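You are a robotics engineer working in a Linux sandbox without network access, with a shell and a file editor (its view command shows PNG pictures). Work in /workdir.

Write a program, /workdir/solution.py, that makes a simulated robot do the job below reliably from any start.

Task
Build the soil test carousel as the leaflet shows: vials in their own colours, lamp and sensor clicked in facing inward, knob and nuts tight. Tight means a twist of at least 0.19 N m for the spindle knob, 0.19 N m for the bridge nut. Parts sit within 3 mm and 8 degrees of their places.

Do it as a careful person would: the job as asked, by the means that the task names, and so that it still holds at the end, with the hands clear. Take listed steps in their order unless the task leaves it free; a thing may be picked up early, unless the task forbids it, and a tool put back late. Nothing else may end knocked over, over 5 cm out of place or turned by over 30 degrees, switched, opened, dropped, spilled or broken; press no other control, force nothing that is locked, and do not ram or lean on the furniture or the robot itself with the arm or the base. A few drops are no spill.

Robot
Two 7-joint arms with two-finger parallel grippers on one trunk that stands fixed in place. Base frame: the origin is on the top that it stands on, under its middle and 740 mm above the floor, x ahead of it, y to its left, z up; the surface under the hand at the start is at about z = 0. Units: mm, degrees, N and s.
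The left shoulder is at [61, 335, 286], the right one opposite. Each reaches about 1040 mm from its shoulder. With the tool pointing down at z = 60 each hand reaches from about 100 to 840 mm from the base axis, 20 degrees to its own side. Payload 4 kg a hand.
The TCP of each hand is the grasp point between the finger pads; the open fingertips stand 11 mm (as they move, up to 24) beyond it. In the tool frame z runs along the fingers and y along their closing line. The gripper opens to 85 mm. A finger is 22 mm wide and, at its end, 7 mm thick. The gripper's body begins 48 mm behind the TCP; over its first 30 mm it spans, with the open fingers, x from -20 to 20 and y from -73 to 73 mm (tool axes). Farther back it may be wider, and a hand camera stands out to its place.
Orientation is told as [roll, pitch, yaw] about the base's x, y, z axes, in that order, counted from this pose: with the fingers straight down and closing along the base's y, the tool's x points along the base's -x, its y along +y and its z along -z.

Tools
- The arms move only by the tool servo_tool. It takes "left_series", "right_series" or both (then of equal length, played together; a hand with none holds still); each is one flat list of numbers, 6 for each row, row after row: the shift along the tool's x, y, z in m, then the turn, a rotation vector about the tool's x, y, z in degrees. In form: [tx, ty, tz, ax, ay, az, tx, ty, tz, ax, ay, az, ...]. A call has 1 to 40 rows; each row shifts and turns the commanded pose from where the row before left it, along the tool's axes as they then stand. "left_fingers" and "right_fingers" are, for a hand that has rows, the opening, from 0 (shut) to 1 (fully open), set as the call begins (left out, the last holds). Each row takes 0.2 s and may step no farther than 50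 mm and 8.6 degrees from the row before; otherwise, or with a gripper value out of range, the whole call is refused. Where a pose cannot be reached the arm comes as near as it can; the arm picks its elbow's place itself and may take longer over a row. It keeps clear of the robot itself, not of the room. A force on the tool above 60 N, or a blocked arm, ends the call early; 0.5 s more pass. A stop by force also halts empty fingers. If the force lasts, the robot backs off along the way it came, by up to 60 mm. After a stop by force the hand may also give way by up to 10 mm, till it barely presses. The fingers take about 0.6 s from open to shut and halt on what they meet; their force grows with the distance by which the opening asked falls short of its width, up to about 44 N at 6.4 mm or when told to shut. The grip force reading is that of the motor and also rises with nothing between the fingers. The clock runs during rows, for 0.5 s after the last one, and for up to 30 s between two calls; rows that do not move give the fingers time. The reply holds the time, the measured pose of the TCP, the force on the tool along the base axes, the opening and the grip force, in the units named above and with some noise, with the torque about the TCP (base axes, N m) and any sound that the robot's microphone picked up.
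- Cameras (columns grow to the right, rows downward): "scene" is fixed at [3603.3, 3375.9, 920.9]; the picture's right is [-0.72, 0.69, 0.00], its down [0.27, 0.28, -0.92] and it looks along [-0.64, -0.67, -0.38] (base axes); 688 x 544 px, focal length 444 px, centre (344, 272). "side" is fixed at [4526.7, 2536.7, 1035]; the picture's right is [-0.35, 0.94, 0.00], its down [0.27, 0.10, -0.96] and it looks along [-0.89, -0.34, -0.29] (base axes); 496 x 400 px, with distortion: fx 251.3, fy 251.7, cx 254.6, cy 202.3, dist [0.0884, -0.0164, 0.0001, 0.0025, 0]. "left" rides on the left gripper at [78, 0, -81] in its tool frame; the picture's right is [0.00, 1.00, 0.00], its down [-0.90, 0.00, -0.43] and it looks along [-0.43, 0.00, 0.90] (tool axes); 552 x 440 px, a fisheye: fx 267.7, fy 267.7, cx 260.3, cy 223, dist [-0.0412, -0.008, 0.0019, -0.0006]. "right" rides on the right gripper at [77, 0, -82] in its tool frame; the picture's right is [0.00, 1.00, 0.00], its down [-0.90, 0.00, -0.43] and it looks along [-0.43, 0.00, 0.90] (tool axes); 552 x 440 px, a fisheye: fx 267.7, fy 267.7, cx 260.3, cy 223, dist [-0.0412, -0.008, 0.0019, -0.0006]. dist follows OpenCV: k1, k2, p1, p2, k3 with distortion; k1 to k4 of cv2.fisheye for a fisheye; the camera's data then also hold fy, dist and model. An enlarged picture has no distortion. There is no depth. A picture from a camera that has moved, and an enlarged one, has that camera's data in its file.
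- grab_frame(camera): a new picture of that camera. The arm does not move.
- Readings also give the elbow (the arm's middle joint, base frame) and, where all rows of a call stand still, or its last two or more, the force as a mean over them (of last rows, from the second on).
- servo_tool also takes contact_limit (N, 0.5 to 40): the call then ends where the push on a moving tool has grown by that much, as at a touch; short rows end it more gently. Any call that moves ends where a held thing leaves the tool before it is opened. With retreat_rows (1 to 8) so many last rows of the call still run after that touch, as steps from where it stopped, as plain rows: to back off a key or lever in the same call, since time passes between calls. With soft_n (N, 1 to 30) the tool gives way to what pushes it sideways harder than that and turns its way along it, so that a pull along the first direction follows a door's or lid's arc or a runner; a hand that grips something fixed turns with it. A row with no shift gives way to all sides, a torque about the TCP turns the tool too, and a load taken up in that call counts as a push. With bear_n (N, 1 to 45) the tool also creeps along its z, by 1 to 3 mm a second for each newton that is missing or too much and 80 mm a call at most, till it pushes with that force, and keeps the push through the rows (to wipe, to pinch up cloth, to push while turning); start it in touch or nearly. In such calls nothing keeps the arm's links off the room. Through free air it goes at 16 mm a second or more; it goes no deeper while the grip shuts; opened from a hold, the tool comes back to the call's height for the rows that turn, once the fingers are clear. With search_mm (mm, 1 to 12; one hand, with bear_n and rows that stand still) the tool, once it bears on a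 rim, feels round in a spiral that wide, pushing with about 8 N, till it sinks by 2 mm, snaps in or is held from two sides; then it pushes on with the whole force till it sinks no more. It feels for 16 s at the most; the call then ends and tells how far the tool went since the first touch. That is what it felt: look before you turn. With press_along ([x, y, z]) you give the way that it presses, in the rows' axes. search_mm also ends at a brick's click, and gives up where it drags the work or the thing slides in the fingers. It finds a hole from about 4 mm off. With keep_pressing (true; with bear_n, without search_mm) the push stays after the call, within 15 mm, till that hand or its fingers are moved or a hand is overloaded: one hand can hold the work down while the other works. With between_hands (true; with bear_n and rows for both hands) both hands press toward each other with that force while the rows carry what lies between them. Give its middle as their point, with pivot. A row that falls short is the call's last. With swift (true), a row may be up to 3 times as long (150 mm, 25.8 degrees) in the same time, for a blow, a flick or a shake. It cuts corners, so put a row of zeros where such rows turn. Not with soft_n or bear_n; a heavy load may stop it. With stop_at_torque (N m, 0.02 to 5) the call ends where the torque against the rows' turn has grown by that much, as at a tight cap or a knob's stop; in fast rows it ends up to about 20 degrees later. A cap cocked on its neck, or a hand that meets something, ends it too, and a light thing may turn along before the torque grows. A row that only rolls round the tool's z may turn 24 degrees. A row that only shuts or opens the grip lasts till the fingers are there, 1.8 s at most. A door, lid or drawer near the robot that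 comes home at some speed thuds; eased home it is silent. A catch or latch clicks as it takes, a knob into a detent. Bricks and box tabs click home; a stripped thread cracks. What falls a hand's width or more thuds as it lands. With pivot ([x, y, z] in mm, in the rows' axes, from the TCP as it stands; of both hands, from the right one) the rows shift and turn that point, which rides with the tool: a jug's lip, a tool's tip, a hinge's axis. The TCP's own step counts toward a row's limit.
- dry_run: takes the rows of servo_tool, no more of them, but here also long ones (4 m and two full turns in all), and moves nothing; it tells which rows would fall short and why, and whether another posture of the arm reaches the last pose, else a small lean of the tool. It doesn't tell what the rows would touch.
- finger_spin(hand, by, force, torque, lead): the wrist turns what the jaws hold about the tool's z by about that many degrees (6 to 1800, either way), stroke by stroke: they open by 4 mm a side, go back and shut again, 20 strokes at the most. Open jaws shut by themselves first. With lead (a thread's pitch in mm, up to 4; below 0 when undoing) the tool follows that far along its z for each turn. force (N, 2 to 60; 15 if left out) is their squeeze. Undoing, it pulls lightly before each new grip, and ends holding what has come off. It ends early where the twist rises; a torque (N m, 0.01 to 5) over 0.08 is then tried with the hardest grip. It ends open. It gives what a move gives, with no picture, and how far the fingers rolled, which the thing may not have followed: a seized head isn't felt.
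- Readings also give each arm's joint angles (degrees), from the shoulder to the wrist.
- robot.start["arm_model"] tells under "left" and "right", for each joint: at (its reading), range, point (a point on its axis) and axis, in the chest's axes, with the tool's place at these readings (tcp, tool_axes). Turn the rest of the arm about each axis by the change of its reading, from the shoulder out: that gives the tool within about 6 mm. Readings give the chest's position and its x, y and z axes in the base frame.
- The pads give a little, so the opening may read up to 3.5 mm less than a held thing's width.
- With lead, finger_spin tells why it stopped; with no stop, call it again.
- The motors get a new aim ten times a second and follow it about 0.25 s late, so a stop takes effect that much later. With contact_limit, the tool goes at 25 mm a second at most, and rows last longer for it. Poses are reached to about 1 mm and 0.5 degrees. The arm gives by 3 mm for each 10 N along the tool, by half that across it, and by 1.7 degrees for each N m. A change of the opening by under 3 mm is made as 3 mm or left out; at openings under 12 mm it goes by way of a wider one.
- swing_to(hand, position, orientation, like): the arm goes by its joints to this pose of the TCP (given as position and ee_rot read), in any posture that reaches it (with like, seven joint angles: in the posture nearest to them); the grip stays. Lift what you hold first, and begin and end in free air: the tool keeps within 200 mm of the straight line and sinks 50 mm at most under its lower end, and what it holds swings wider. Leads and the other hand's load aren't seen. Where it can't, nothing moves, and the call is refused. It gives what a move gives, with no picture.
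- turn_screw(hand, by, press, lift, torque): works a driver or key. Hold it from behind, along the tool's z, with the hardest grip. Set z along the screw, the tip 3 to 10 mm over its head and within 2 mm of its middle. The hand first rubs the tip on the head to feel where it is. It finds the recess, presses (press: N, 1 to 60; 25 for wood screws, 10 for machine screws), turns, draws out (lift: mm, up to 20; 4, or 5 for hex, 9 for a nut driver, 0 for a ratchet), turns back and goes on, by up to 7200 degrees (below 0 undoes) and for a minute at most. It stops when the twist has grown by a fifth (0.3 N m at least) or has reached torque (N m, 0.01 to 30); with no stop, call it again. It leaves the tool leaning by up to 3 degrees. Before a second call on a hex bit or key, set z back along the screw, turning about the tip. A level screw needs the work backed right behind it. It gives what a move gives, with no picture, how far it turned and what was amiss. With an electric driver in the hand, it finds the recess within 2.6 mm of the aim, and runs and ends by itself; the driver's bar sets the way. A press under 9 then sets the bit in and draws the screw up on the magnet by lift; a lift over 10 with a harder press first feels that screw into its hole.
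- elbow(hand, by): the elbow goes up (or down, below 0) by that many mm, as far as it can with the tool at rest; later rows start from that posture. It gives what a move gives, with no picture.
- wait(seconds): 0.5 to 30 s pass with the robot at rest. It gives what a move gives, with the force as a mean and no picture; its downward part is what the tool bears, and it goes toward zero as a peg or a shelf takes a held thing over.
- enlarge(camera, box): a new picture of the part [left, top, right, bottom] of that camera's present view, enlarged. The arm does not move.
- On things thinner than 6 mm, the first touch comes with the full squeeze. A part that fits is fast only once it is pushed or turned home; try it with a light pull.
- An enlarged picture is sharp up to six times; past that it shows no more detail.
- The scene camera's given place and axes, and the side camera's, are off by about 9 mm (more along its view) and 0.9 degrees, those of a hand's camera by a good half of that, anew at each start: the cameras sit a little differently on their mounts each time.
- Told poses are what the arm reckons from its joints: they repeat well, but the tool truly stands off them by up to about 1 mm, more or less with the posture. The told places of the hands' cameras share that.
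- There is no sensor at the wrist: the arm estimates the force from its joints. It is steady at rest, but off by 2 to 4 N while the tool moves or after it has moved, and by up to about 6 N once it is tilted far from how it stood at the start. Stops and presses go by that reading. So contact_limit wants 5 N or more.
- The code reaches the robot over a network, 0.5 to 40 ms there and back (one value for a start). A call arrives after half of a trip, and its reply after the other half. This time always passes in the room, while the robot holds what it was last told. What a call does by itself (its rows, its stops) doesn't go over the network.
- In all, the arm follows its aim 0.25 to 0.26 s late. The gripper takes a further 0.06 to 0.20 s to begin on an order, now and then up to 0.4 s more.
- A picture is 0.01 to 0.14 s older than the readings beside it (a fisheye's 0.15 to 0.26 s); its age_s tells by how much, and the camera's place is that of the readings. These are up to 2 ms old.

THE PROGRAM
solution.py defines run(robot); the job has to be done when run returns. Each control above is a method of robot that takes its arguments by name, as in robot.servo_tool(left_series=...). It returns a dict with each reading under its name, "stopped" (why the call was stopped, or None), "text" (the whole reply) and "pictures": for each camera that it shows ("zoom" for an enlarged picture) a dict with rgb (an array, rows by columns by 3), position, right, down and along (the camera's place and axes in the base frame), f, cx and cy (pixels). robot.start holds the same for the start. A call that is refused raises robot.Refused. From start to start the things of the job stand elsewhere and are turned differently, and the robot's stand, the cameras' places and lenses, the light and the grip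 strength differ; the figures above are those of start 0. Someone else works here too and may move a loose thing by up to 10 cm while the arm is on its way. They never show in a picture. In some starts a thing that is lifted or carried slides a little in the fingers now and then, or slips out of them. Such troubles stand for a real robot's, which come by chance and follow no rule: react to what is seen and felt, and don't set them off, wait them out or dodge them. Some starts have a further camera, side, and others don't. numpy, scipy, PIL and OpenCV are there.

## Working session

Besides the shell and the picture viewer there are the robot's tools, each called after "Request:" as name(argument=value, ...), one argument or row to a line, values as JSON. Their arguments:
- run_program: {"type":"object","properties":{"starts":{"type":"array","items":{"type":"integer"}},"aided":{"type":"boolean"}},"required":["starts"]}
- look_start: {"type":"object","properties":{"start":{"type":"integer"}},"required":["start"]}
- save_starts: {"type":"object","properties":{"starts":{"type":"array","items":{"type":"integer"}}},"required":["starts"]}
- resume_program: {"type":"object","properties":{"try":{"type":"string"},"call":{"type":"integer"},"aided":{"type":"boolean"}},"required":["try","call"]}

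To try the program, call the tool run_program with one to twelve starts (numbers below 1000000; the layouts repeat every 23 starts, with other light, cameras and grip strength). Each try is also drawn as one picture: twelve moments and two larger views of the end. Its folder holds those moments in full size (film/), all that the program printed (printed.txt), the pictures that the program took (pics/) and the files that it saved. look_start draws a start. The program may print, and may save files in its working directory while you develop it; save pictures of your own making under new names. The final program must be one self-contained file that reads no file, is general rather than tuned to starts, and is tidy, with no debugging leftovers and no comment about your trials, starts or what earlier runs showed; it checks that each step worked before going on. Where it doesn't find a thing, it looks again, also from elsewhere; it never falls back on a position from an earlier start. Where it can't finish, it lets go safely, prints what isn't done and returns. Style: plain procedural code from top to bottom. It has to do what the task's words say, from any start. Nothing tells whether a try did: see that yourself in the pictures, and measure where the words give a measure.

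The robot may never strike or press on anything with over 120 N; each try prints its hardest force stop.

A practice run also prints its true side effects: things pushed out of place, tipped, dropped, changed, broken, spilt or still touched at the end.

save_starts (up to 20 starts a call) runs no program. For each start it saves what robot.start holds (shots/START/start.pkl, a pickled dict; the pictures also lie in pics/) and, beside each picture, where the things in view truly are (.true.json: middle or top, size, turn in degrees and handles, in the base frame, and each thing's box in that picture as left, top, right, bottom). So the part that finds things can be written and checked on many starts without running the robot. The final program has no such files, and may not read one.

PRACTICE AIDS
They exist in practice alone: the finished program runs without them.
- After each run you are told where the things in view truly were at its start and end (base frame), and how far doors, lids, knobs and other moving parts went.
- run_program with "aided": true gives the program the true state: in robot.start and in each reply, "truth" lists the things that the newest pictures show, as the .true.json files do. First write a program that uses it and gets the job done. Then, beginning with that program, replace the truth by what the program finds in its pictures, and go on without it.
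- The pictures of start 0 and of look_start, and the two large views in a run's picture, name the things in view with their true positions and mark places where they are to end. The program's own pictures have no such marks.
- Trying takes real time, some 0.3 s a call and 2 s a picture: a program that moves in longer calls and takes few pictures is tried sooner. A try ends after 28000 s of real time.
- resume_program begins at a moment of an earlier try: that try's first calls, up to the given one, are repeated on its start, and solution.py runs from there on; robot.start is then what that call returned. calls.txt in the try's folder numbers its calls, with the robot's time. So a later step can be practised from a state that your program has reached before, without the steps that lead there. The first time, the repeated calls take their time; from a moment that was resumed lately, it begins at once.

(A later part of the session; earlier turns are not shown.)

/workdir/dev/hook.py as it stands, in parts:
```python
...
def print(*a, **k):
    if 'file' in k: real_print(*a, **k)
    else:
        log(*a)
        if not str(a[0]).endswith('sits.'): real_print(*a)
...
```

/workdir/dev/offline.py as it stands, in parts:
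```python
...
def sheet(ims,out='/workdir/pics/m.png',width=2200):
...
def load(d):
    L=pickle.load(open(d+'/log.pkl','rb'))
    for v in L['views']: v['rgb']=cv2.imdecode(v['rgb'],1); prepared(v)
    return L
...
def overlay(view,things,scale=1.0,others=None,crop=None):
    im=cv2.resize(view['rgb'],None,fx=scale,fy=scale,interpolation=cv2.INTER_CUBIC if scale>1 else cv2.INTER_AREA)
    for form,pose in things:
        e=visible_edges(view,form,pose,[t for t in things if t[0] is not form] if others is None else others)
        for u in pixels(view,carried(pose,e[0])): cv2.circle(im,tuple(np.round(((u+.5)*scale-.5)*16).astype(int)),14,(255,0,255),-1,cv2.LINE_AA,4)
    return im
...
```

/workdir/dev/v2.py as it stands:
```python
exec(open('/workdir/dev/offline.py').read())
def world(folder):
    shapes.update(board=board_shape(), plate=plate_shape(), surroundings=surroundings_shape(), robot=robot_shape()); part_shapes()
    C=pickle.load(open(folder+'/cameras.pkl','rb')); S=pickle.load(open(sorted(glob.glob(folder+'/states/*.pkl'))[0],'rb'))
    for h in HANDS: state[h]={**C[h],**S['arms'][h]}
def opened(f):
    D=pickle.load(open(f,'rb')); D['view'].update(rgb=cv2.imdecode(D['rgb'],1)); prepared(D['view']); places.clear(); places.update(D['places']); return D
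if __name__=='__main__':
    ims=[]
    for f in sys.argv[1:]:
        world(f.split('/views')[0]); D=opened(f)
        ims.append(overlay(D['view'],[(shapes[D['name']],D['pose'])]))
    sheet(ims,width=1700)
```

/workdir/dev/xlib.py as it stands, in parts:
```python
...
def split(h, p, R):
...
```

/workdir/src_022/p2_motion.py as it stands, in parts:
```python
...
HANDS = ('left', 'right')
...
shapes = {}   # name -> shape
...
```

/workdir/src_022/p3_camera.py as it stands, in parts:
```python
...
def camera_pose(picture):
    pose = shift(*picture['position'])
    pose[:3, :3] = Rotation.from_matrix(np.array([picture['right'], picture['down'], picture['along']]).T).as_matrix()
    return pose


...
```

```bash
cd /workdir; sed -n '1,5p;19,24p;36,40p' runs/023_start72/log.txt | cut -c1-140; grep -c . runs/023_start72/log.txt; for d in runs/02[023]_*; do echo -n "$d: "; grep "search spacer" $d/log.txt | head -4 | awk '{printf "%s%s %s %s %s %s | ", $5,$6,$7,$9,$10,$11}' | cut -c1-200; echo; done; ls runs/023_start72/pics | grep png | sed -n 15,30p | tr '\n' ' '
```

```text
[0 0s] guess [476. -22.] 45.00000000000001 0.76
[44 74s]   kit fit 318/537
[44 74s] mount left [ 7.7   0.4  -0.27] [-0.57  0.96  0.2 ]
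[44 74s] mount right [2.   6.07 6.11] [-0.04  0.6   0.52]
[44 74s] plate [485.93  -8.49   0.  ] [-0.    0.   45.17] board [485.82  -8.61  -0.  ]
[77 130s]   search bearing 10 (182.7,69.5,5.9 t21.1) [0.35 0.5 ] 119.6
[77 130s]   search nut 1 10 (-58.4,206.2,11.4 t0.0) [0.44 0.63] 29.4
[77 130s]   search nut 2 10 (37.8,-399.5,-1.4 t0.0) [0.17 0.71] 128.3
[77 130s]   search spacer 1 10 (-90.2,606.5,67.9 t144.8) [0.44 0.  ] 122.1
[77 130s]   search spacer 2 10 (-123.7,590.5,9.5 t0.0) [0.31 0.  ] 113.5
[83 168s]   search blue vial 2 (-84.7,402.1,-0.5 t0.0) [0.54 0.62] 71.6
[157 280s]   search knob 2 (-39.3,-340.7,12.4 t0.0) [0.81 0.63] 133.7
[163 287s]   search nut 2 2 (36.9,-398.8,0.6 t0.0) [0.44 0.46] 114.5
[169 295s]   search lamp 2 (86.6,-384.8,12.2 t89.6) [0.78 0.58] 15.0
[255 422s]   search spacer 1 28 (-104.6,573.4,-6.1 t0.0) [-10.33   0.63] -308.5
[255 422s]   search spacer 2 28 (-167.5,575.6,118.7 t122.3) [0.33 0.22] 57.0
248
runs/020_start48: 110 (-87.3,-315.8,10.6 [0.35 0.61] 31.9 | 210 (-87.7,314.1,10.3 [0.34 0.59] 125.3 | 22 (-87.7,314.0,11.5 [0.39 0.52] 121.6 | 12 (-86.8,-315.9,10.9 [0.31 0.47] 118.7 | 

runs/020_start55: 110 (-87.9,-314.8,10.8 [0.3 0.65] 140.6 | 210 (-88.1,315.5,10.1 [0.37 0.63] 130.6 | 22 (-88.5,315.1,10.5 [0.29 0.5 ] | 12 (-87.1,-315.0,10.7 [0.29 0.53] 119.0 | 

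runs/020_start56: 110 (-87.3,-315.1,10.6 [0.31 0.62] 135.9 | 210 (-88.1,316.0,8.3 [0.36 0.63] 52.9 | 22 (-88.3,315.5,10.7 [0.43 0.59] 127.1 | 12 (-87.9,-314.7,9.7 [0.32 0.55] 123.5 | 

runs/020_start58: 110 (-88.2,-315.3,91.9 [0.34 0.59] 136.9 | 210 (-87.3,314.9,9.7 [0.38 0.61] 36.9 | 22 (-87.8,315.0,10.5 [0.43 0.54] 123.6 | 12 (-88.3,-314.7,91.9 [0.52 0.54] 126.0 | 

runs/020_start59: 110 (-87.8,315.1,10.7 [0.33 0.66] 134.3 | 210 (-88.1,-315.3,91.8 [0.19 0.62] 28.2 | 12 (-87.8,314.8,10.8 [0.37 0.51] 119.0 | 22 (-88.7,-314.9,91.2 [0.24 0.51] 121.2 | 

runs/020_start60: 110 (-88.1,-315.1,10.8 [0.29 0.67] 144.2 | 210 (-86.9,314.8,11.1 [0.42 0.6 ] | 22 (-87.9,315.3,10.5 [0.3 0.55] 121.0 | 12 (-88.4,-314.7,10.4 [0.53 0.59] 130.1 | 

runs/022_start73: 110 (-88.0,-315.5,92.5 [0.2 0.68] 141.6 | 210 (-87.5,315.5,10.6 [0.15 0.67] 133.5 | 22 (-87.5,315.0,10.7 [0.27 0.56] 120.4 | 12 (-88.8,-315.1,91.2 [0.25 0.6 ] | 

runs/022_start74: 110 (-88.1,-315.1,92.1 [0.32 0.65] 141.9 | 210 (-86.9,315.3,10.9 [0.33 0.65] 137.5 | 22 (-86.6,315.0,10.8 [0.35 0.56] 124.0 | 12 (-89.1,-316.0,91.5 [0.27 0.54] 125.3 | 

runs/022_start76: 110 (-88.6,315.6,9.7 [0.29 0.59] 124.9 | 210 (-89.1,-313.8,103.0 [0.23 0.43] 115.0 | 12 (-88.6,315.7,10.4 [0.45 0.55] 124.2 | 22 (-88.7,-314.3,91.4 [0.51 0.58] 125.5 | 

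runs/022_start77: 110 (-116.1,567.3,1.3 [0.42 0. ] | 210 (-88.8,-316.6,15.9 [0.26 0.53] 125.5 | 22 (-88.6,-314.8,10.8 [0.31 0.59] 123.2 | 128 (-87.2,315.4,10.8 [0.32 0.64] 136.6 | 

runs/022_start79: 110 (-88.3,-315.8,91.1 [0.26 0.63] 58.3 | 210 (-87.7,315.7,8.6 [0.24 0.63] 125.3 | 22 (-87.4,315.4,91.7 [0.37 0.55] 123.2 | 12 (-88.2,-315.2,91.8 [0.37 0.48] 120.7 | 

runs/022_start82: 110 (-88.7,315.0,9.9 [0.19 0.68] 127.0 | 210 (-88.0,-315.3,102.1 [0.11 0.45] 111.5 | 12 (-88.3,314.5,10.2 [0.32 0.52] 117.8 | 22 (-87.0,-316.1,90.9 [0.23 0.53] 118.1 | 

runs/023_start72: 110 (-90.2,606.5,67.9 [0.44 0. ] | 210 (-123.7,590.5,9.5 [0.31 0. ] | 128 (-104.6,573.4,-6.1 [-10.33 0.63] -308.5 | 228 (-167.5,575.6,118.7 [0.33 0.22] 57.0 | 

runs/023_start80: 110 (-87.9,315.5,91.0 [0.29 0.68] 133.4 | 210 (-88.4,-315.1,9.9 [0.24 0.69] 136.7 | 12 (-87.7,315.4,91.6 [0.32 0.53] 119.5 | 22 (-87.8,-315.0,10.7 [0.3 0.53] 119.2 | 

runs/023_start84: 110 (-87.1,316.3,9.8 [0.32 0.65] 58.0 | 210 (-88.5,-314.9,117.2 [0.2 0.41] 21.5 | 12 (-87.6,315.1,10.4 [0.21 0.55] 119.0 | 22 (-88.2,-314.2,10.8 [0.46 0.61] 129.0 | 

runs/023_start85: 110 (-89.6,316.0,91.2 [0.3 0.63] 129.0 | 210 (-89.1,-313.4,23.0 [0.26 0.47] 120.6 | 12 (-88.0,315.1,92.3 [0.37 0.58] 124.8 | 22 (-88.0,-314.2,91.2 [0.35 0.59] 121.9 | 

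runs/023_start86: 110 (-86.8,315.2,10.7 [0.28 0.6 ] | 210 (-87.8,-314.5,23.1 [0.27 0.47] 117.2 | 12 (-87.2,315.6,10.6 [0.38 0.56] 123.8 | 22 (-87.8,-315.0,91.8 [0.34 0.59] 125.2 | 

runs/023_start87: 110 (-88.7,315.8,91.5 [0.23 0.65] 134.7 | 210 (-88.1,-310.4,104.2 [0.19 0.41] 106.0 | 12 (-88.6,315.1,92.2 [0.25 0.55] 119.6 | 22 (-88.3,-315.2,91.5 [0.28 0.58] 121.9 | 

043_zoom.png 047_zoom.png 050_zoom.png 054_zoom.png 058_zoom.png 062_zoom.png 065_zoom.png 069_zoom.png 072_zoom.png 076_zoom.png 079_zoom.png 083_zoom.png 086_zoom.png 093_zoom.png 097_zoom.png 101_zoom.png 
```

```bash
cd /workdir; cat > dev/a7.py <<'E'
exec(open('/workdir/dev/v2.py').read().split("if __name__")[0])
ims=[]
for f in sys.argv[1:]:
    world(f.split('/views')[0]); D=opened(f)
    ims.append(overlay(D['view'],[(shapes[D['name']],D['found'])]))
sheet(ims,width=1700)
E
ls runs/023_start85/views | grep examine | awk -F_ '$1>215 && $1<255' | tr '\n' ' '; OMP_NUM_THREADS=1 python dev/a7.py $(ls runs/023_start85/views/*examine* | awk -F/ '{n=$4+0} n>215 && n<255'); sed -n 54,72p runs/023_start85/log.txt | cut -c1-130 | sed -n '3p;10,19p'
```

```text
0225_examine.pkl 0228_examine.pkl 0248_examine.pkl 0251_examine.pkl [207 346s]     r {'contact_limit': 7} [  0.6  -0.2 116. ] [0.1, 0.0, 180.0] F [-0.5, -0.4, -0.1] w 22.1 stopped in row 4 (right ha
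[214 357s]     r {} [ 1.   0.2 68. ] [0.0, 0.7, 179.9] F [0.9, -2.4, 13.0] w 22.1  
[215 358s]     r {} [ 1.1  0.2 61.4] [-0.1, 0.7, 179.9] F [-2.0, -0.9, 14.3] w 22.1  
[216 360s]     r {} [ 1.2  0.4 61.2] [-0.1, 0.7, 179.9] F [-4.7, -2.1, 27.7] w 22.7  
[217 361s]     r {} [ 1.2  0.5 61.1] [-0.1, 0.7, 179.9] F [-7.2, -2.2, 37.6] w 22.7  
[218 363s]     r {} [ 1.3  0.5 61.3] [-0.2, 0.8, 179.9] F [-6.1, -2.4, 43.4] w 20.8  
[219 364s]     r {} [ 1.3  0.5 61.3] [-0.2, 0.8, 179.9] F [-7.8, -2.7, 48.3] w 20.8  
[220 365s]     r {} [ 1.2  0.5 61.3] [-0.2, 1.0, 179.9] F [-6.2, -2.5, 49.1] w 20.8  
[221 366s]     r {} [-0.5 -0.  63.5] [-0.2, -0.1, 179.9] F [-0.8, -0.4, -0.5] w 22.4 stopped in row 6 (right hand): the held thing
[228 375s]   fit follow_plate 20/54 d [-0.18  0.01  0.  ] rot [ 0.  -0.  -0.2]
[228 375s]   search bearing 2 (-0.6,-0.0,23.4 t0.0) [0.16 0.55] 116.0
```

View /workdir/pics/m.png

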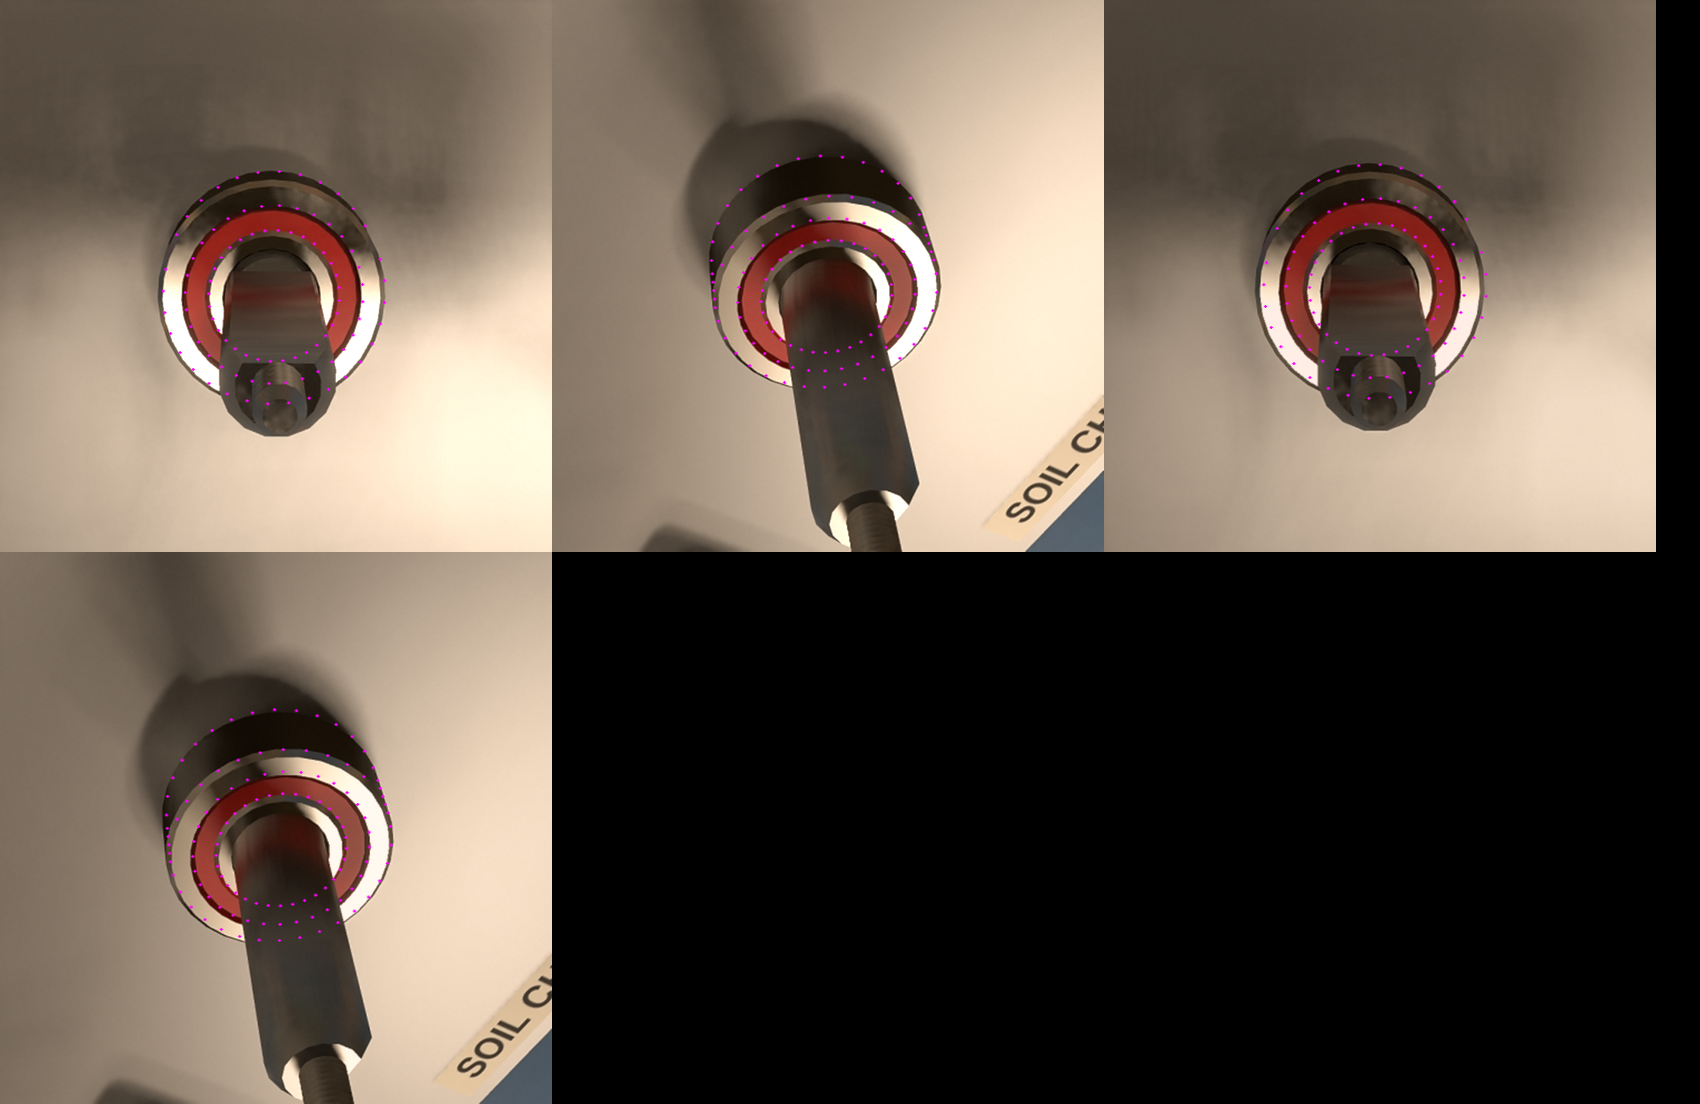

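```bash
cd /workdir; cat runs/023_start72/pics/047_zoom.json | head -c 700; echo; cat > dev/a8.py <<'E'
exec(open('/workdir/dev/v2.py').read().split("if __name__")[0])
def views_of(folder,first,last):
    out=[]
    for f in sorted(glob.glob(folder+'/pics/*_zoom.png')):
        n=int(os.path.basename(f).split('_')[0])
        if not first<=n<=last: continue
        J=json.load(open(f[:-3]+'json')); J['rgb']=cv2.imread(f)[...,::-1].copy()
        pose=camera_pose(J); hand=J.get('camera') if J.get('camera') in HANDS else J.get('of')
        out.append((n,J,pose))
    return out
if __name__=='__main__':
    for n,J,p in views_of('runs/023_start72',45,77): print(n,[k for k in J],p[:3,3].round())
E
OMP_NUM_THREADS=1 python dev/a8.py | cut -c1-200
```

```text
{"position": [573.8, 61.2, 235.1], "right": [0.5175, -0.8499, 0.0994], "down": [-0.6231, -0.2946, 0.7245], "along": [-0.5864, -0.4369, -0.6821], "f": 420.9, "cx": 276.7, "cy": 452.9, "age_s": 0.211}
47 ['position', 'right', 'down', 'along', 'f', 'cx', 'cy', 'age_s', 'rgb'] [574.  61. 235.]
50 ['position', 'right', 'down', 'along', 'f', 'cx', 'cy', 'age_s', 'rgb'] [ 665. -104.  362.]
54 ['position', 'right', 'down', 'along', 'f', 'cx', 'cy', 'age_s', 'rgb'] [410. 151. 362.]
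58 ['position', 'right', 'down', 'along', 'f', 'cx', 'cy', 'age_s', 'rgb'] [ 713. -126.  340.]
62 ['position', 'right', 'down', 'along', 'f', 'cx', 'cy', 'age_s', 'rgb'] [ 678. -369.  326.]
65 ['position', 'right', 'down', 'along', 'f', 'cx', 'cy', 'age_s', 'rgb'] [ 659. -147.  361.]
69 ['position', 'right', 'down', 'along', 'f', 'cx', 'cy', 'age_s', 'rgb'] [550.  20. 326.]
72 ['position', 'right', 'down', 'along', 'f', 'cx', 'cy', 'age_s', 'rgb'] [510.  59. 361.]
76 ['position', 'right', 'down', 'along', 'f', 'cx', 'cy', 'age_s', 'rgb'] [636. -93. 321.]
```

```bash
cd /workdir && wc -l src/*.py && cat src/p1_shapes.py src/p2*.py
```

```text
  359 src/p1_shapes.py
  228 src/p2_motion.py
  132 src/p3_camera.py
  174 src/p4_vision.py
  198 src/p5_search.py
  213 src/p6_plan.py
  163 src/p7_track.py
  340 src/p8_hands.py
   54 src/p9_run.py
 1861 total
"""Builds the soil test carousel.

Every thing is a set of convex solids. The hand cameras find a thing by its colours and measure it
by its edges; a height map of all things keeps the hands clear. A part that cannot be taken the way
it has to go in is first set down in a better pose. Lengths are mm, angles degrees, poses 4 x 4.
The kit's frame has its origin on the table under the spindle, x away from the leaflet and
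y toward the sensor.
"""
import functools
import itertools
import math

import cv2
import numpy as np
from scipy.ndimage import gaussian_filter, maximum_filter1d
from scipy.spatial.transform import Rotation

# ---------------------------------------------------------------- poses

X, Y, Z = np.eye(3)
STILL = np.eye(4)
RANDOM = np.random.default_rng(0)


def shift(x=0.0, y=0.0, z=0.0):
    pose = np.eye(4)
    pose[:3, 3] = x, y, z
    return pose


def turn(vector):
    """The pose turned by a rotation vector in degrees."""
    pose = np.eye(4)
    pose[:3, :3] = Rotation.from_rotvec(vector, degrees=True).as_matrix()
    return pose


def inverse(pose):
    return np.linalg.inv(pose)


def carried(pose, points):
    """Points moved by a pose, or by each of a stack of poses."""
    moved = np.asarray(points, float) @ np.swapaxes(pose[..., :3, :3], -1, -2)
    return moved + (pose[:3, 3] if pose.ndim == 2 else pose[:, None, :3, 3])


def length(vectors):
    return np.sqrt(np.square(vectors).sum(-1))


def unit(vectors):
    return vectors / np.maximum(length(vectors), 1e-9)[..., None]


def angle_between(a, b):
    return np.degrees(np.arccos(np.clip((unit(a) * unit(b)).sum(-1), -1, 1)))


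def turn_of(pose):
    return Rotation.from_matrix(pose[:3, :3]).as_rotvec(degrees=True)


def wrapped(angle):
    return (angle + 180) % 360 - 180


def nudged(pose, step, pivot):
    """The pose shifted by step[:3] and turned by step[3:] (radians) about the pivot."""
    return shift(*(pivot + step[:3])) @ turn(np.degrees(step[3:])) @ shift(*-pivot) @ pose


# ---------------------------------------------------------------- solids

def oblong(a, b, corner=0.0):
    """The outline of a rectangle with half sides a, b and round corners."""
    steps = 0 if corner == 0 else 3 if corner < 4 else 8 if corner < 20 else 16
    ring = []
    for quarter, (sx, sy) in enumerate([(1, 1), (-1, 1), (-1, -1), (1, -1)]):
        for t in np.linspace(quarter, quarter + 1, steps + 1) * math.pi / 2:
            ring.append([sx * (a - corner) + corner * math.cos(t), sy * (b - corner) + corner * math.sin(t)])
    ring = np.array(ring)
    return ring[length(ring - np.roll(ring, 1, 0)) > 1e-6]


def circle(radius):
    return oblong(radius, radius, radius) * 1.002


def outline(points):
    return cv2.convexHull(np.float32(points))[:, 0].astype(float)


def solid(colour, ring, low, high, pose=STILL, taper=1.0, shown='all', spacing=2.5):
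    """A convex solid over an outline, with its planes and with points on its edges and faces.

    shown is 'top' for a mark on a face, 'side' for a band and 'none' for a mere obstacle.
    """
    n = len(ring)
    foot = carried(pose, np.c_[ring, np.full(n, low)])
    head = carried(pose, np.c_[ring * taper, np.full(n, high)])
    up, after = pose[:3, 2], np.roll(np.arange(n), -1)
    normals = unit(np.cross(foot[after] - foot, head - foot))
    planes = np.vstack([np.c_[normals, (normals * foot).sum(1)], [*up, up @ head[0]], [*-up, -up @ foot[0]]])
    sides = normals * (shown in ('all', 'side'))
    top, bottom = up * (shown in ('all', 'top')), -up * (shown == 'all')

    edges = []
    for i, j in enumerate(after):
        rise = unit(head[i] + head[j] - foot[i] - foot[j])
        run = unit(foot[j] - foot[i])
        for start, end, first, second, into_first, into_second in [
                (head[i], head[j], sides[i], top, -rise, np.cross(up, run)),
                (foot[i], foot[j], sides[i], bottom, rise, np.cross(up, run)),
                (foot[j], head[j], sides[i], sides[j], -run, unit(foot[after[j]] - foot[j]))]:
            if first.any() or second.any():
                count = max(1, round(length(end - start) / spacing))
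                edges += [[start + (end - start) * (k + 0.5) / count, unit(end - start),
                           first, second, into_first, into_second] for k in range(count)]

    skin = []
    middle = head.mean(0)
    walls = length(np.cross(foot[after] - foot + head[after] - head, head - foot)) / 2
    lids = length(np.cross(head - middle, head[after] - middle)) / 2
    for face, areas in [('side', walls), ('top', lids), ('bottom', lids / taper ** 2)]:
        count = math.ceil(areas.sum() / (1.4 * spacing) ** 2) if shown in (face, 'all', 'none') else 0
        u = (np.arange(count)[:, None] + 0.5) / max(count, 1)
        v = np.interp(np.arange(count) * 0.618034 % 1, np.r_[0, areas.cumsum()] / areas.sum(), np.arange(n + 1))
        i, part = v.astype(int), (v % 1)[:, None]
        under, over = (rim[i] * (1 - part) + rim[after[i]] * part for rim in (foot, head))
        if face == 'side':
            skin.append(np.stack([under + (over - under) * u, normals[i]], 1))
        else:
            centre, rim, normal = (middle, over, up) if face == 'top' else (foot.mean(0), under, -up)
            skin.append(np.stack([centre + (rim - centre) * np.sqrt(u), 0 * rim + normal], 1))

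    corners = np.vstack([foot, head])
    return dict(colour=colour, shown=shown, corners=corners, planes=planes, centre=corners.mean(0),
                radius=length(corners - corners.mean(0)).max(), area=(1.4 * spacing) ** 2,
                edges=np.array(edges).reshape(-1, 6, 3), skin=np.vstack(skin))


def mark(colour, ring, height, pose=STILL, spacing=2.5):
    return solid(colour, ring, height - 0.6, height, pose, shown='top', spacing=spacing)


def shape(solids, **facts):
    """Solids joined into one thing; a later solid covers an earlier one."""
    skins = []
    for i, piece in enumerate(solids):
        keep = np.ones(len(piece['skin']), bool)
        for j, other in enumerate(solids):
            if j > i or (j < i and other['shown'] == 'all' and piece['shown'] == 'all'):
                keep &= (piece['skin'][:, 0] @ other['planes'][:, :3].T - other['planes'][:, 3]).max(1) > 0.12
        skins.append(piece['skin'][keep])
    corners = np.vstack([piece['corners'] for piece in solids])
    centre = (corners.min(0) + corners.max(0)) / 2
    return dict(solids=solids, corners=corners, centre=centre, radius=length(corners - centre).max(),
                edges=np.vstack([piece['edges'] for piece in solids]), skin=np.vstack(skins),
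                edge_colour=np.concatenate([[piece['colour']] * len(piece['edges']) for piece in solids]),
                skin_colour=np.concatenate([[piece['colour']] * len(s) for piece, s in zip(solids, skins)]),
                skin_area=np.concatenate([[piece['area']] * len(s) for piece, s in zip(solids, skins)]), **facts)


def hidden(points, eye, scene):
    """Which points the scene, a list of (shape, pose), hides from the eye."""
    blocked = np.zeros(len(points), bool)
    sight = unit(points - eye)
    for form, pose in scene:
        offset = carried(pose, form['centre']) - eye
        near = np.flatnonzero(length(np.cross(sight, offset)) < form['radius'])
        if not len(near):
            continue
        back = inverse(pose)
        start, rays = carried(back, eye), (points[near] - eye) @ back[:3, :3].T
        for piece in form['solids']:
            if piece['shown'] not in ('all', 'none'):
                continue
            close = length(np.cross(unit(rays), piece['centre'] - start)) < piece['radius']
            if close.any():
                slope = rays[close] @ piece['planes'][:, :3].T + 1e-9
                cut = (piece['planes'][:, 3] - 0.15 - piece['planes'][:, :3] @ start) / slope
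                enter = np.where(slope < 0, cut, 0).max(1).clip(0)
                leave = np.where(slope > 0, cut, 1).min(1).clip(None, 1)
                blocked[near[close]] |= enter < leave
    return blocked


# ---------------------------------------------------------------- the kit

MAT_TOP, PLATE_TOP = 11.0, 26.0
POST = np.array([-38.8, 74.0])
SOCKET = np.array([26.2, 78.0])
RING_RADIUS = 39.0
RING_ANGLE = dict(green=0, yellow=60, orange=120, red=180, purple=240, blue=300)
FLIP = turn(180 * X)


def ring_place(colour):
    return turn(RING_ANGLE[colour] * Z) @ shift(RING_RADIUS)


def board_shape():
    middle = shift(12.5)
    solids = [solid('wood', oblong(160, 360, 12), 0, 9.5, middle, shown='top', spacing=12),
              mark('mat', oblong(156, 356, 9), 10, middle, spacing=12),
              solid('mat', oblong(156, 356, 9), 0, MAT_TOP, middle, shown='none', spacing=200),
              mark('white', oblong(7.1, 50.1), MAT_TOP + 0.1, shift(156.5), spacing=5),
              solid('wood', oblong(15.8, 15.8, 2), MAT_TOP, 28.5, shift(-92.5, 190), spacing=5)]
    for x in (67.5, 127.5):
        solids += [solid('wood', oblong(18.9, 18.9, 3), MAT_TOP, 22.4, shift(x, y), spacing=5) for y in (150, 205, 260)]
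    for y in (-319.5, -300.5, 300.5, 319.5):
        solids.append(solid('wood', oblong(14.6, 4.3), MAT_TOP, 20.7, shift(122.5, y), spacing=5))
    for y in (178, 278):
        solids.append(solid('wood', oblong(19.9, 4.9), MAT_TOP, 24.5, shift(-12.5, y), spacing=5))
    for x, y, radius, top in [(122.5, -150, 5.5, 20), (52.5, -150, 2, 20), (122.5, -230, 2, 20), (47.5, 315, 2, 20),
                              (-87.5, -315, 2.5, 47), (-87.5, 315, 2.5, 47)]:
        solids.append(solid('steel', circle(radius), MAT_TOP, top, shift(x, y), shown='none'))
    return shape(solids)


def plate_shape():
    solids = [solid('steel', oblong(74.7, 97.6, 10), MAT_TOP, PLATE_TOP - 0.3, shift(-3.8), spacing=6),
              solid('steel', outline(np.minimum(circle(6.85), [4.3, 9])), PLATE_TOP, 82.7, spacing=4),
              solid('steel', circle(2.9), 82.7, 95, spacing=4),
              mark('white', oblong(4.7, 35), PLATE_TOP + 0.1, shift(63.2), spacing=4)]
    for side in (-1, 1):
        socket = shift(SOCKET[0], side * SOCKET[1])
        solids += [solid('steel', circle(2.95), PLATE_TOP, 123, shift(POST[0], side * POST[1]), spacing=4),
                   solid('black', oblong(17, 13, 3), PLATE_TOP, 34.3, socket),
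                   mark('white', oblong(5.7, 18.1), PLATE_TOP + 0.1, shift(56.2, side * 74), spacing=4)]
    return shape(solids)


def surroundings_shape():
    """Room for the leaflet on its stand and for the cloth."""
    solids = []
    for k in range(19):
        front = -165 - 8 * k
        solids.append(solid('white', oblong((front + 440) / 2, 310), 0, 14 + 14 * k, shift((front - 440) / 2),
                            shown='none', spacing=200))
    cloth = outline([(110, -80), (110, 10), (38, 100), (-13, 110), (-92, 84), (-120, -50), (-105, -88), (0, -102)])
    solids += [solid(colour, cloth, 0, height, shift(-122, -496), shown='none', spacing=200)
               for colour, height in [('yellow', 15), ('any', 50)]]
    return shape(solids)


def robot_shape():
    """The trunk and the columns of the arms, in the base frame."""
    return shape([solid('white', circle(radius), 0, 360, shift(x, y), shown='none', spacing=200)
                  for x, y, radius in [(0, 0, 60), (60, 330, 50), (60, -330, 50)]])


def grip(low, high, width, ways=(0,), frame=STILL):
    """A stretch of the frame's z axis by which a part may be held; the ways to close on it count from y."""
    return low, high, width, ways, frame


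def end_grips(size, half):
    """Grips from end to end, for a part that lies where the hand has no room across it."""
    return [grip(-half, half, size, (0, 180), shift(z=size / 2) @ turn(angle * Z) @ turn(90 * X)) for angle in (-90, 90)]


def part(solids, key, grips, **facts):
    """A loose part, with its telling colour and its grips.

    It may be round, go in either way up (flips), look alike from several sides or rest on its side (lies),
    and goes in with the tool slanted by slant at most. One that is screwed down, or pressed home with the
    fingers open by press, first stands proud of its seat. From the telltale's way one sees how it is turned.
    """
    usual = dict(round=True, flips=False, sides=1, lies=True, slant=12, screw=False, press=None, proud=0,
                 telltale=Z, mouth=None)
    return shape(solids, key=key, grips=grips, **{**usual, **facts})


def bearing_shape():
    solids = [solid('steel', circle(16.8), 0.2, 11.8)]
    for face in (STILL, shift(z=12) @ FLIP):
        solids += [mark('red', circle(13.45), 12.02, face, 2), mark('any', circle(9.9), 12.04, face, 2)]
    return part(solids, 'red', [grip(0, 12, 33.4)], flips=True, lies=False, slant=8, press=22, proud=55)


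def carousel_shape():
    solids = [solid('white', circle(54.9), 0.3, 19.8, spacing=5), solid('white', circle(13.3), 19.8, 47.7, spacing=4)]
    for colour in RING_ANGLE:
        solids += [mark(colour, circle(14.45), 20.3, ring_place(colour), 3),
                   mark('any', circle(10.5), 20.35, ring_place(colour), 3)]
    return part(solids, 'white', [grip(20, 48, 26.4, range(0, 360, 30))], round=False, lies=False, slant=8)


def nut_shape(colour):
    solids = [solid('brass', circle(7.5), 0.4, 11.7, spacing=2), solid(colour, circle(12.7), 11.7, 23.8, spacing=2),
              mark('any', circle(3.6), 23.82, spacing=2), mark('any', circle(3.5), -0.38, FLIP, 2)]
    return part(solids, colour, [grip(12, 24, 25.2), grip(0, 11, 15)], slant=3, screw=True, proud=6.3)


def vial_shape(colour):
    solids = [solid(colour, circle(8.75), 0.6, 51.8), solid('white', circle(8.9), 22.1, 32.3, shown='side'),
              mark(colour, circle(7), 51.82)]
    return part(solids, colour, [grip(0, 52, 17.8), end_grips(52, 7)[0]], slant=22, mouth=(7.9, 51.8))


def module_shape(colour):
    """The lamp or the sensor, with its lens toward y."""
    lens = shift(z=39) @ turn(-90 * X)
    solids = [solid('brass', oblong(8.9, 3.8, 1), 0.3, 8.1, spacing=2), solid(colour, oblong(14.9, 11.9, 3.5), 8.1, 52.1, spacing=3),
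              solid('black', circle(7.7), 11.9, 16.8, lens, spacing=2), mark('white', circle(6.5), 16.9, lens, 2)]
    grips = [grip(8, 52, 30, (90, 270)), grip(32, 46, 28.8, (0, 180), shift(y=2.45)), *end_grips(52, 8)]
    return part(solids, colour, grips, round=False, sides=4, press=0, proud=3, telltale=Y)


def spacer_shape():
    solids = [solid('steel', circle(8.92), 0.4, 80.6, spacing=3),
              mark('black', circle(3.8), 80.62, spacing=2), mark('black', circle(3.8), -0.38, FLIP, 2)]
    return part(solids, 'steel', [grip(0, 81, 18)], flips=True, slant=22)


def bridge_shape():
    """The bridge, with its length along y."""
    solids = [solid('black', oblong(13.75, 87.7, 5), 0.1, 7.9, spacing=4)]
    for face in (STILL, shift(z=8) @ FLIP):
        solids += [mark('any', circle(radius), 7.92, face @ shift(y=y), 2)
                   for y, radius in [(-POST[1], 4.37), (0, 7), (POST[1], 4.37)]]
    grips = [grip(0, 8, 28, (90, 270), shift(y=y)) for y in (-56, -28, 0, 28, 56)]
    return part(solids, 'black', grips, round=False, flips=True, lies=False, slant=22)


def funnel_shape():
    solids = [solid('orange', circle(5.65), 0.3, 16), solid('orange', circle(10.3), 16, 38.1, taper=22 / 10.3, spacing=3),
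              solid('orange', circle(22), 38.1, 52, spacing=3), mark('orange', circle(19.45), 52.02, spacing=3)]
    return part(solids, 'orange', [grip(38, 52, 44)], slant=32)


# ---------------------------------------------------------------- the hand

def tip_of(opening):
    """How far the fingertips stand beyond the TCP."""
    return math.sqrt(57.5 ** 2 - (opening / 2 - 5.7) ** 2) - 33


@functools.cache
def hand_shape(opening):
    """The hand in the tool's frame, with points on its fingers and on the rest of it."""
    tip, gap, knee = tip_of(opening), opening / 2, min(76, 65 + opening / 7)
    profiles = [(11, 4, [(gap, tip), (gap + 7, tip), (gap + 7, tip - 38), (gap, tip - 38)]),
                (7.5, 4, [(gap + 6, tip - 5), (gap + 12, tip - 6), (gap + 16, tip - 36), (gap + 6, tip - 38)]),
                (14, 6, [(gap + 1, tip - 40), (gap + 17, tip - 32), (gap + 33, tip - 41), (knee, -66),
                         (knee - 5, -90), (12, -100), (12, -55)]),
                (19.5, 6, [(gap + 1, tip - 46), (gap + 15, tip - 41), (26, -70), (6, -60)])]
    solids = [solid('black', outline(points), -half, half, turn(90 * side * Z) @ turn(90 * X), shown='none', spacing=step)
              for half, step, points in profiles for side in (-1, 1)]
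    for ring, low, high, x in [(oblong(20, 42), -80, -47, 0), (oblong(31, 42), -100, -75, 0),
                               (circle(38), -180, -97, 0), (oblong(12, 16), -124, -80, -42),
                               (oblong(18, 15), -124, -80, 81), (oblong(24, 45), -178, -124, 60)]:
        solids.append(solid('black', ring, low, high, shift(x), shown='none', spacing=6))
    solids.append(solid('white', circle(48), -360, -180, shown='none', spacing=15))
    points = [np.vstack([piece['skin'][:, 0], piece['corners']]) for piece in solids]
    rims = [np.linspace(piece['corners'][i], piece['corners'][i + 4], 6) for piece in solids[:4] for i in range(4)]
    return shape(solids[:8], fingers=np.vstack(points[:4] + rims), body=np.vstack(points[4:]))


# ---------------------------------------------------------------- what is known

HANDS = ('left', 'right')
OTHER = dict(left='right', right='left')
SIDE = dict(left=1, right=-1)
SHOULDER = dict(left=np.array([60.0, 330, 286]), right=np.array([60.0, -330, 286]))
UPPER_ARM, FOREARM, WRIST, LONGEST, SHORTEST = 420.8, 314.4, 309.5, 728.0, 240.0
KNUCKLES = [(0, -40, -40), (0, 40, -40), (55, 0, -100)]   # what comes nearest to a column, in the tool's frame
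PARKED_JOINTS = [-68, 10, 0, 95, 0, 70, 38]
OPEN = 85
MAP_CORNER, MAP_SIZE = np.array([-300, -900]), (1500, 1800)

shapes = {}   # name -> shape
places = {}   # name -> pose in the base frame, for the things whose place is known
state = {}    # the robot, its last readings, and what is known of each hand


def scene(*without):
    return [(shapes[name], pose) for name, pose in places.items() if name not in without]


def height_maps(*without):
    """The top of everything, widened a little, widened more, and widened for travel."""
    return drawn_maps(tuple((name, pose.tobytes()) for name, pose in places.items() if name not in without))


@functools.lru_cache(3)
def drawn_maps(things):
    bodies = [carried(np.frombuffer(pose).reshape(4, 4), piece['corners'])
              for name, pose in things for piece in shapes[name]['solids']]
    patches = [(float(corners[:, 2].max()), corners[:, :2]) for corners in bodies]
    tops = np.zeros(MAP_SIZE, np.float32)
    for top, corners in sorted(patches, key=lambda patch: patch[0]):
        ring = cv2.convexHull(np.int32((corners - MAP_CORNER)[:, ::-1] * 8))
        cv2.fillConvexPoly(tops, ring, top, shift=3)
    return [cv2.dilate(tops, cv2.getStructuringElement(form, (size, size)))
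            for form, size in [(cv2.MORPH_ELLIPSE, 3), (cv2.MORPH_ELLIPSE, 11), (cv2.MORPH_RECT, 61)]]


def sunk(points, tops):
    """How far the deepest of the points lies under a height map."""
    cell = (points[..., :2] + (0.5 - MAP_CORNER)).astype(int)
    under = tops[cell[..., 0].clip(0, MAP_SIZE[0] - 1), cell[..., 1].clip(0, MAP_SIZE[1] - 1)]
    return (under - points[..., 2]).max(-1)


# ---------------------------------------------------------------- reach

def tool_pose(position, heading, lean=(0, 0)):
    """The tool with its camera toward the heading and its back leaning toward the vector lean."""
    return shift(*position) @ turn([-lean[1], lean[0], 0]) @ turn(heading * Z) @ FLIP


def posture(hand, poses):
    """Tool poses as wrist distance and bearing from the shoulder, height, lean and twist."""
    x, z = poses[..., :3, 0], poses[..., :3, 2]
    wrist = poses[..., :3, 3] - WRIST * z - SHOULDER[hand]
    bearing = np.degrees(np.arctan2(wrist[..., 1], wrist[..., 0]))
    level = x + (x[..., 2] / np.maximum(1 - z[..., 2], 1e-6))[..., None] * (z - Z)
    twist = wrapped(np.degrees(np.arctan2(level[..., 1], level[..., 0])) - bearing)
    lean = -unit(z[..., :2]) * angle_between(z, -Z)[..., None]
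    return np.stack([length(wrist[..., :2]), bearing, poses[..., 2, 3], lean[..., 0], lean[..., 1], twist], -1)


def posed(hand, stance):
    """The tool pose of a posture, drawn in where the arm is too short for it."""
    distance, bearing, height, lean_x, lean_y, twist = stance
    pose = tool_pose([0, 0, height], bearing + twist, (lean_x, lean_y))
    rise = height - WRIST * pose[2, 2] - SHOULDER[hand][2]
    distance = min(distance, math.sqrt(max(LONGEST ** 2 - rise ** 2, 0)))
    pose[:2, 3] = (SHOULDER[hand] + turn(bearing * Z)[:3, 0] * distance + WRIST * pose[:3, 2])[:2]
    return pose


def strain(hand, poses):
    """How awkward each tool pose is for the arm; infinite out of reach."""
    z = poses[:, :3, 2]
    wrist = poses[:, :3, 3] - WRIST * z - SHOULDER[hand]
    span, way = length(wrist), unit(wrist)
    out = (UPPER_ARM ** 2 - FOREARM ** 2 + span ** 2) / (2 * span)
    elbow = way * out[:, None] + unit(Z - way * way[:, 2:]) * np.sqrt((UPPER_ARM ** 2 - out ** 2).clip(0))[:, None]
    bend = angle_between(wrist - elbow, z)
    stance = posture(hand, poses)
    lean, twist = length(stance[:, 3:5]), np.abs(stance[:, 5])
    cost = ((span - 690).clip(0) / 40 + (280 - span).clip(0) / 40 + (bend - 100).clip(0) / 15
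            + (20 - bend).clip(0) / 10 + (twist - 110).clip(0) / 50 + (lean / 45) ** 2)
    own, other = (length((carried(poses, KNUCKLES) - SHOULDER[side])[..., :2]).min(1) for side in (hand, OTHER[hand]))
    cost += (112 - own).clip(0) / 8 + (270 - other).clip(0) / 100
    fits = (span < LONGEST) & (span > SHORTEST) & (stance[:, 0] > 170) & (bend < 113) & (twist < 160) & (lean < 70)
    clear = (own > 90) & (other > np.interp(poses[:, 2, 3], (100, 200), (110, 170)))
    return np.where(fits & clear & (stance[:, 1] * SIDE[hand] > -90) & (stance[:, 1] * SIDE[hand] < 120), cost, np.inf)


# ---------------------------------------------------------------- moving

def reading(hand, name):
    return np.array(state['reply'][f'{hand}_{name}'], float)


def told(hand):
    pose = shift(*reading(hand, 'position'))
    pose[:3, :3] = Rotation.from_euler('xyz', reading(hand, 'ee_rot'), degrees=True).as_matrix() @ np.diag([-1, 1, -1])
    return pose


def apart(a, b):
    """The distance and the angle between two poses."""
    return length(a[:3, 3] - b[:3, 3]), length(turn_of(inverse(a) @ b))


def rows_through(start, poses, step, swing=8.0):
    rows = []
    for goal in poses:
        distance, angle = apart(start, goal)
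        count = math.ceil(max(distance / step, angle / swing) - 1e-3)
        move, spin = goal[:3, 3] - start[:3, 3], turn_of(inverse(start) @ goal)
        for k in range(count):
            axes = (start @ turn(spin * k / count))[:3, :3]
            rows.append([*(move @ axes / count / 1000), *(spin / count)])
        start = goal
    return rows


def glide(hand, poses, step=40.0, opening=None, rest=0, loaded=False, **options):
    """Moves straight from pose to pose, then rests for some rows. Tells whether it got there.

    The rows add to the commanded pose, which is kept as the hand's aim; a loaded arm stays short of it.
    """
    arm = state[hand]
    rows = rows_through(arm['aim'], poses, step) + [[0.0] * 6] * rest
    if opening is not None:
        options[f'{hand}_fingers'] = opening / OPEN
    whole = True
    for first in range(0, len(rows), 40):
        series = [float(value) for row in rows[first:first + 40] for value in row]
        state['reply'] = state['robot'].servo_tool(**{f'{hand}_series': series}, **options)
        if state['reply']['stopped'] or 'out of reach' in state['reply']['text']:
            whole = False
            break
    goal, now = (poses[-1] if poses else arm['aim']), told(hand)
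    distance, angle = apart(goal, now)
    arm['aim'] = between(goal, now, 0.25 if poses and not (loaded or options.get('contact_limit')) else 0) if whole else now
    return whole and distance < 4 and angle < 3


def between(a, b, share):
    pose = a @ turn(turn_of(inverse(a) @ b) * share)
    pose[:3, 3] += (b[:3, 3] - a[:3, 3]) * share
    return pose


def settle(hand, goal, point=(0, 0, 0), within=0.3):
    """Corrects the last fraction of a millimetre at a point that rides with the tool."""
    for _ in range(4):
        miss = carried(goal, point) - carried(told(hand), point)
        if length(miss[:2]) < within and abs(miss[2]) < 2 * within:
            return
        glide(hand, [shift(*0.8 * miss) @ state[hand]['aim']], rest=1)


def route(hand, goal):
    """Poses that lead the hand and its load over everything to the goal."""
    start = state[hand]['aim']
    first, last = posture(hand, start), posture(hand, goal)
    joint = -reading(hand, 'joint angles')[6] * SIDE[hand]
    first[5] += 360 * round((joint - first[5]) / 360)
    change = last - first
    far = math.hypot(change[0], math.radians(change[1]) * max(first[0], last[0])) + 5 * length(change[3:5])
    count = math.ceil(max(far / 35, (abs(change[1] + change[5]) + length(change[3:5])) / 7.5, 1))
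    stances = np.linspace(first, last, count + 1)
    form = hand_shape(OPEN)
    points = np.vstack([form['fingers'][::8], form['body'][::8], [[0, 0, 25]], *state[hand]['load']])
    tops = np.maximum(height_maps()[0], height_maps('robot')[2])
    for _ in range(3):
        lowest = stances[:, 2] + sunk(carried(np.array([posed(hand, s) for s in stances]), points), tops) + 15
        heights = np.maximum(stances[:, 2], maximum_filter1d(lowest, 5))
        stances[:, 2] = np.minimum(np.maximum.accumulate(heights), np.maximum.accumulate(heights[::-1])[::-1])
    return [posed(hand, stance) for stance in stances] + [goal]


def within_reach(hand, poses):
    """Whether the arm could go through the poses from where it is."""
    series = [float(value) for row in rows_through(state[hand]['aim'], poses, 4000, 170) for value in row]
    try:
        return not series or 'fall short' not in state['robot'].dry_run(**{f'{hand}_series': series})['text']
    except state['robot'].Refused:
        return False


def travel(hand, goal, opening=None, onward=()):
    """Takes the hand over everything to the goal, if it can also go onward from there; a load stays in it."""
    arm = state[hand]
    park(OTHER[hand])
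    if arm['load']:
        opening = None
    elif arm['balked'] > 2:
        park(hand)
    poses = route(hand, goal)
    samples = [poses[i] for i in np.unique(np.linspace(0, len(poses) - 1, 14).round().astype(int))]
    if not within_reach(hand, [*samples, *onward]):
        arm['balked'] += 1
        return False
    arm.update(parked=False, balked=0)
    if opening is not None and opening > reading(hand, 'width') + 3:
        glide(hand, poses[:1], 45)
    return glide(hand, poses, 45, opening, rest=1)


def park(hand):
    """Lifts the hand away to its own side, and untangles the arm if it has wound itself up."""
    arm, side = state[hand], SIDE[hand]
    goal = tool_pose(SHOULDER[hand] + [130, 330 * side, 30], 30 * side)
    if arm['parked']:
        return
    arm['parked'] = glide(hand, route(hand, goal), 45)
    if not arm['parked']:
        glide(hand, [arm['aim'] @ shift(z=-120)], 20)
        arm['parked'] = glide(hand, route(hand, goal), 45)
    wound = np.abs(reading(hand, 'joint angles')[[2, 4]]).max() > 60
    if (wound or not arm['parked']) and told(hand)[2, 3] > 250:
        try:
            state['reply'] = state['robot'].swing_to(hand=hand, position=goal[:3, 3].tolist(), like=PARKED_JOINTS,
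                                                     orientation=[0, 0, -150 * side])
            arm.update(aim=told(hand), parked=not state['reply']['stopped'])
        except state['robot'].Refused:
            pass
```

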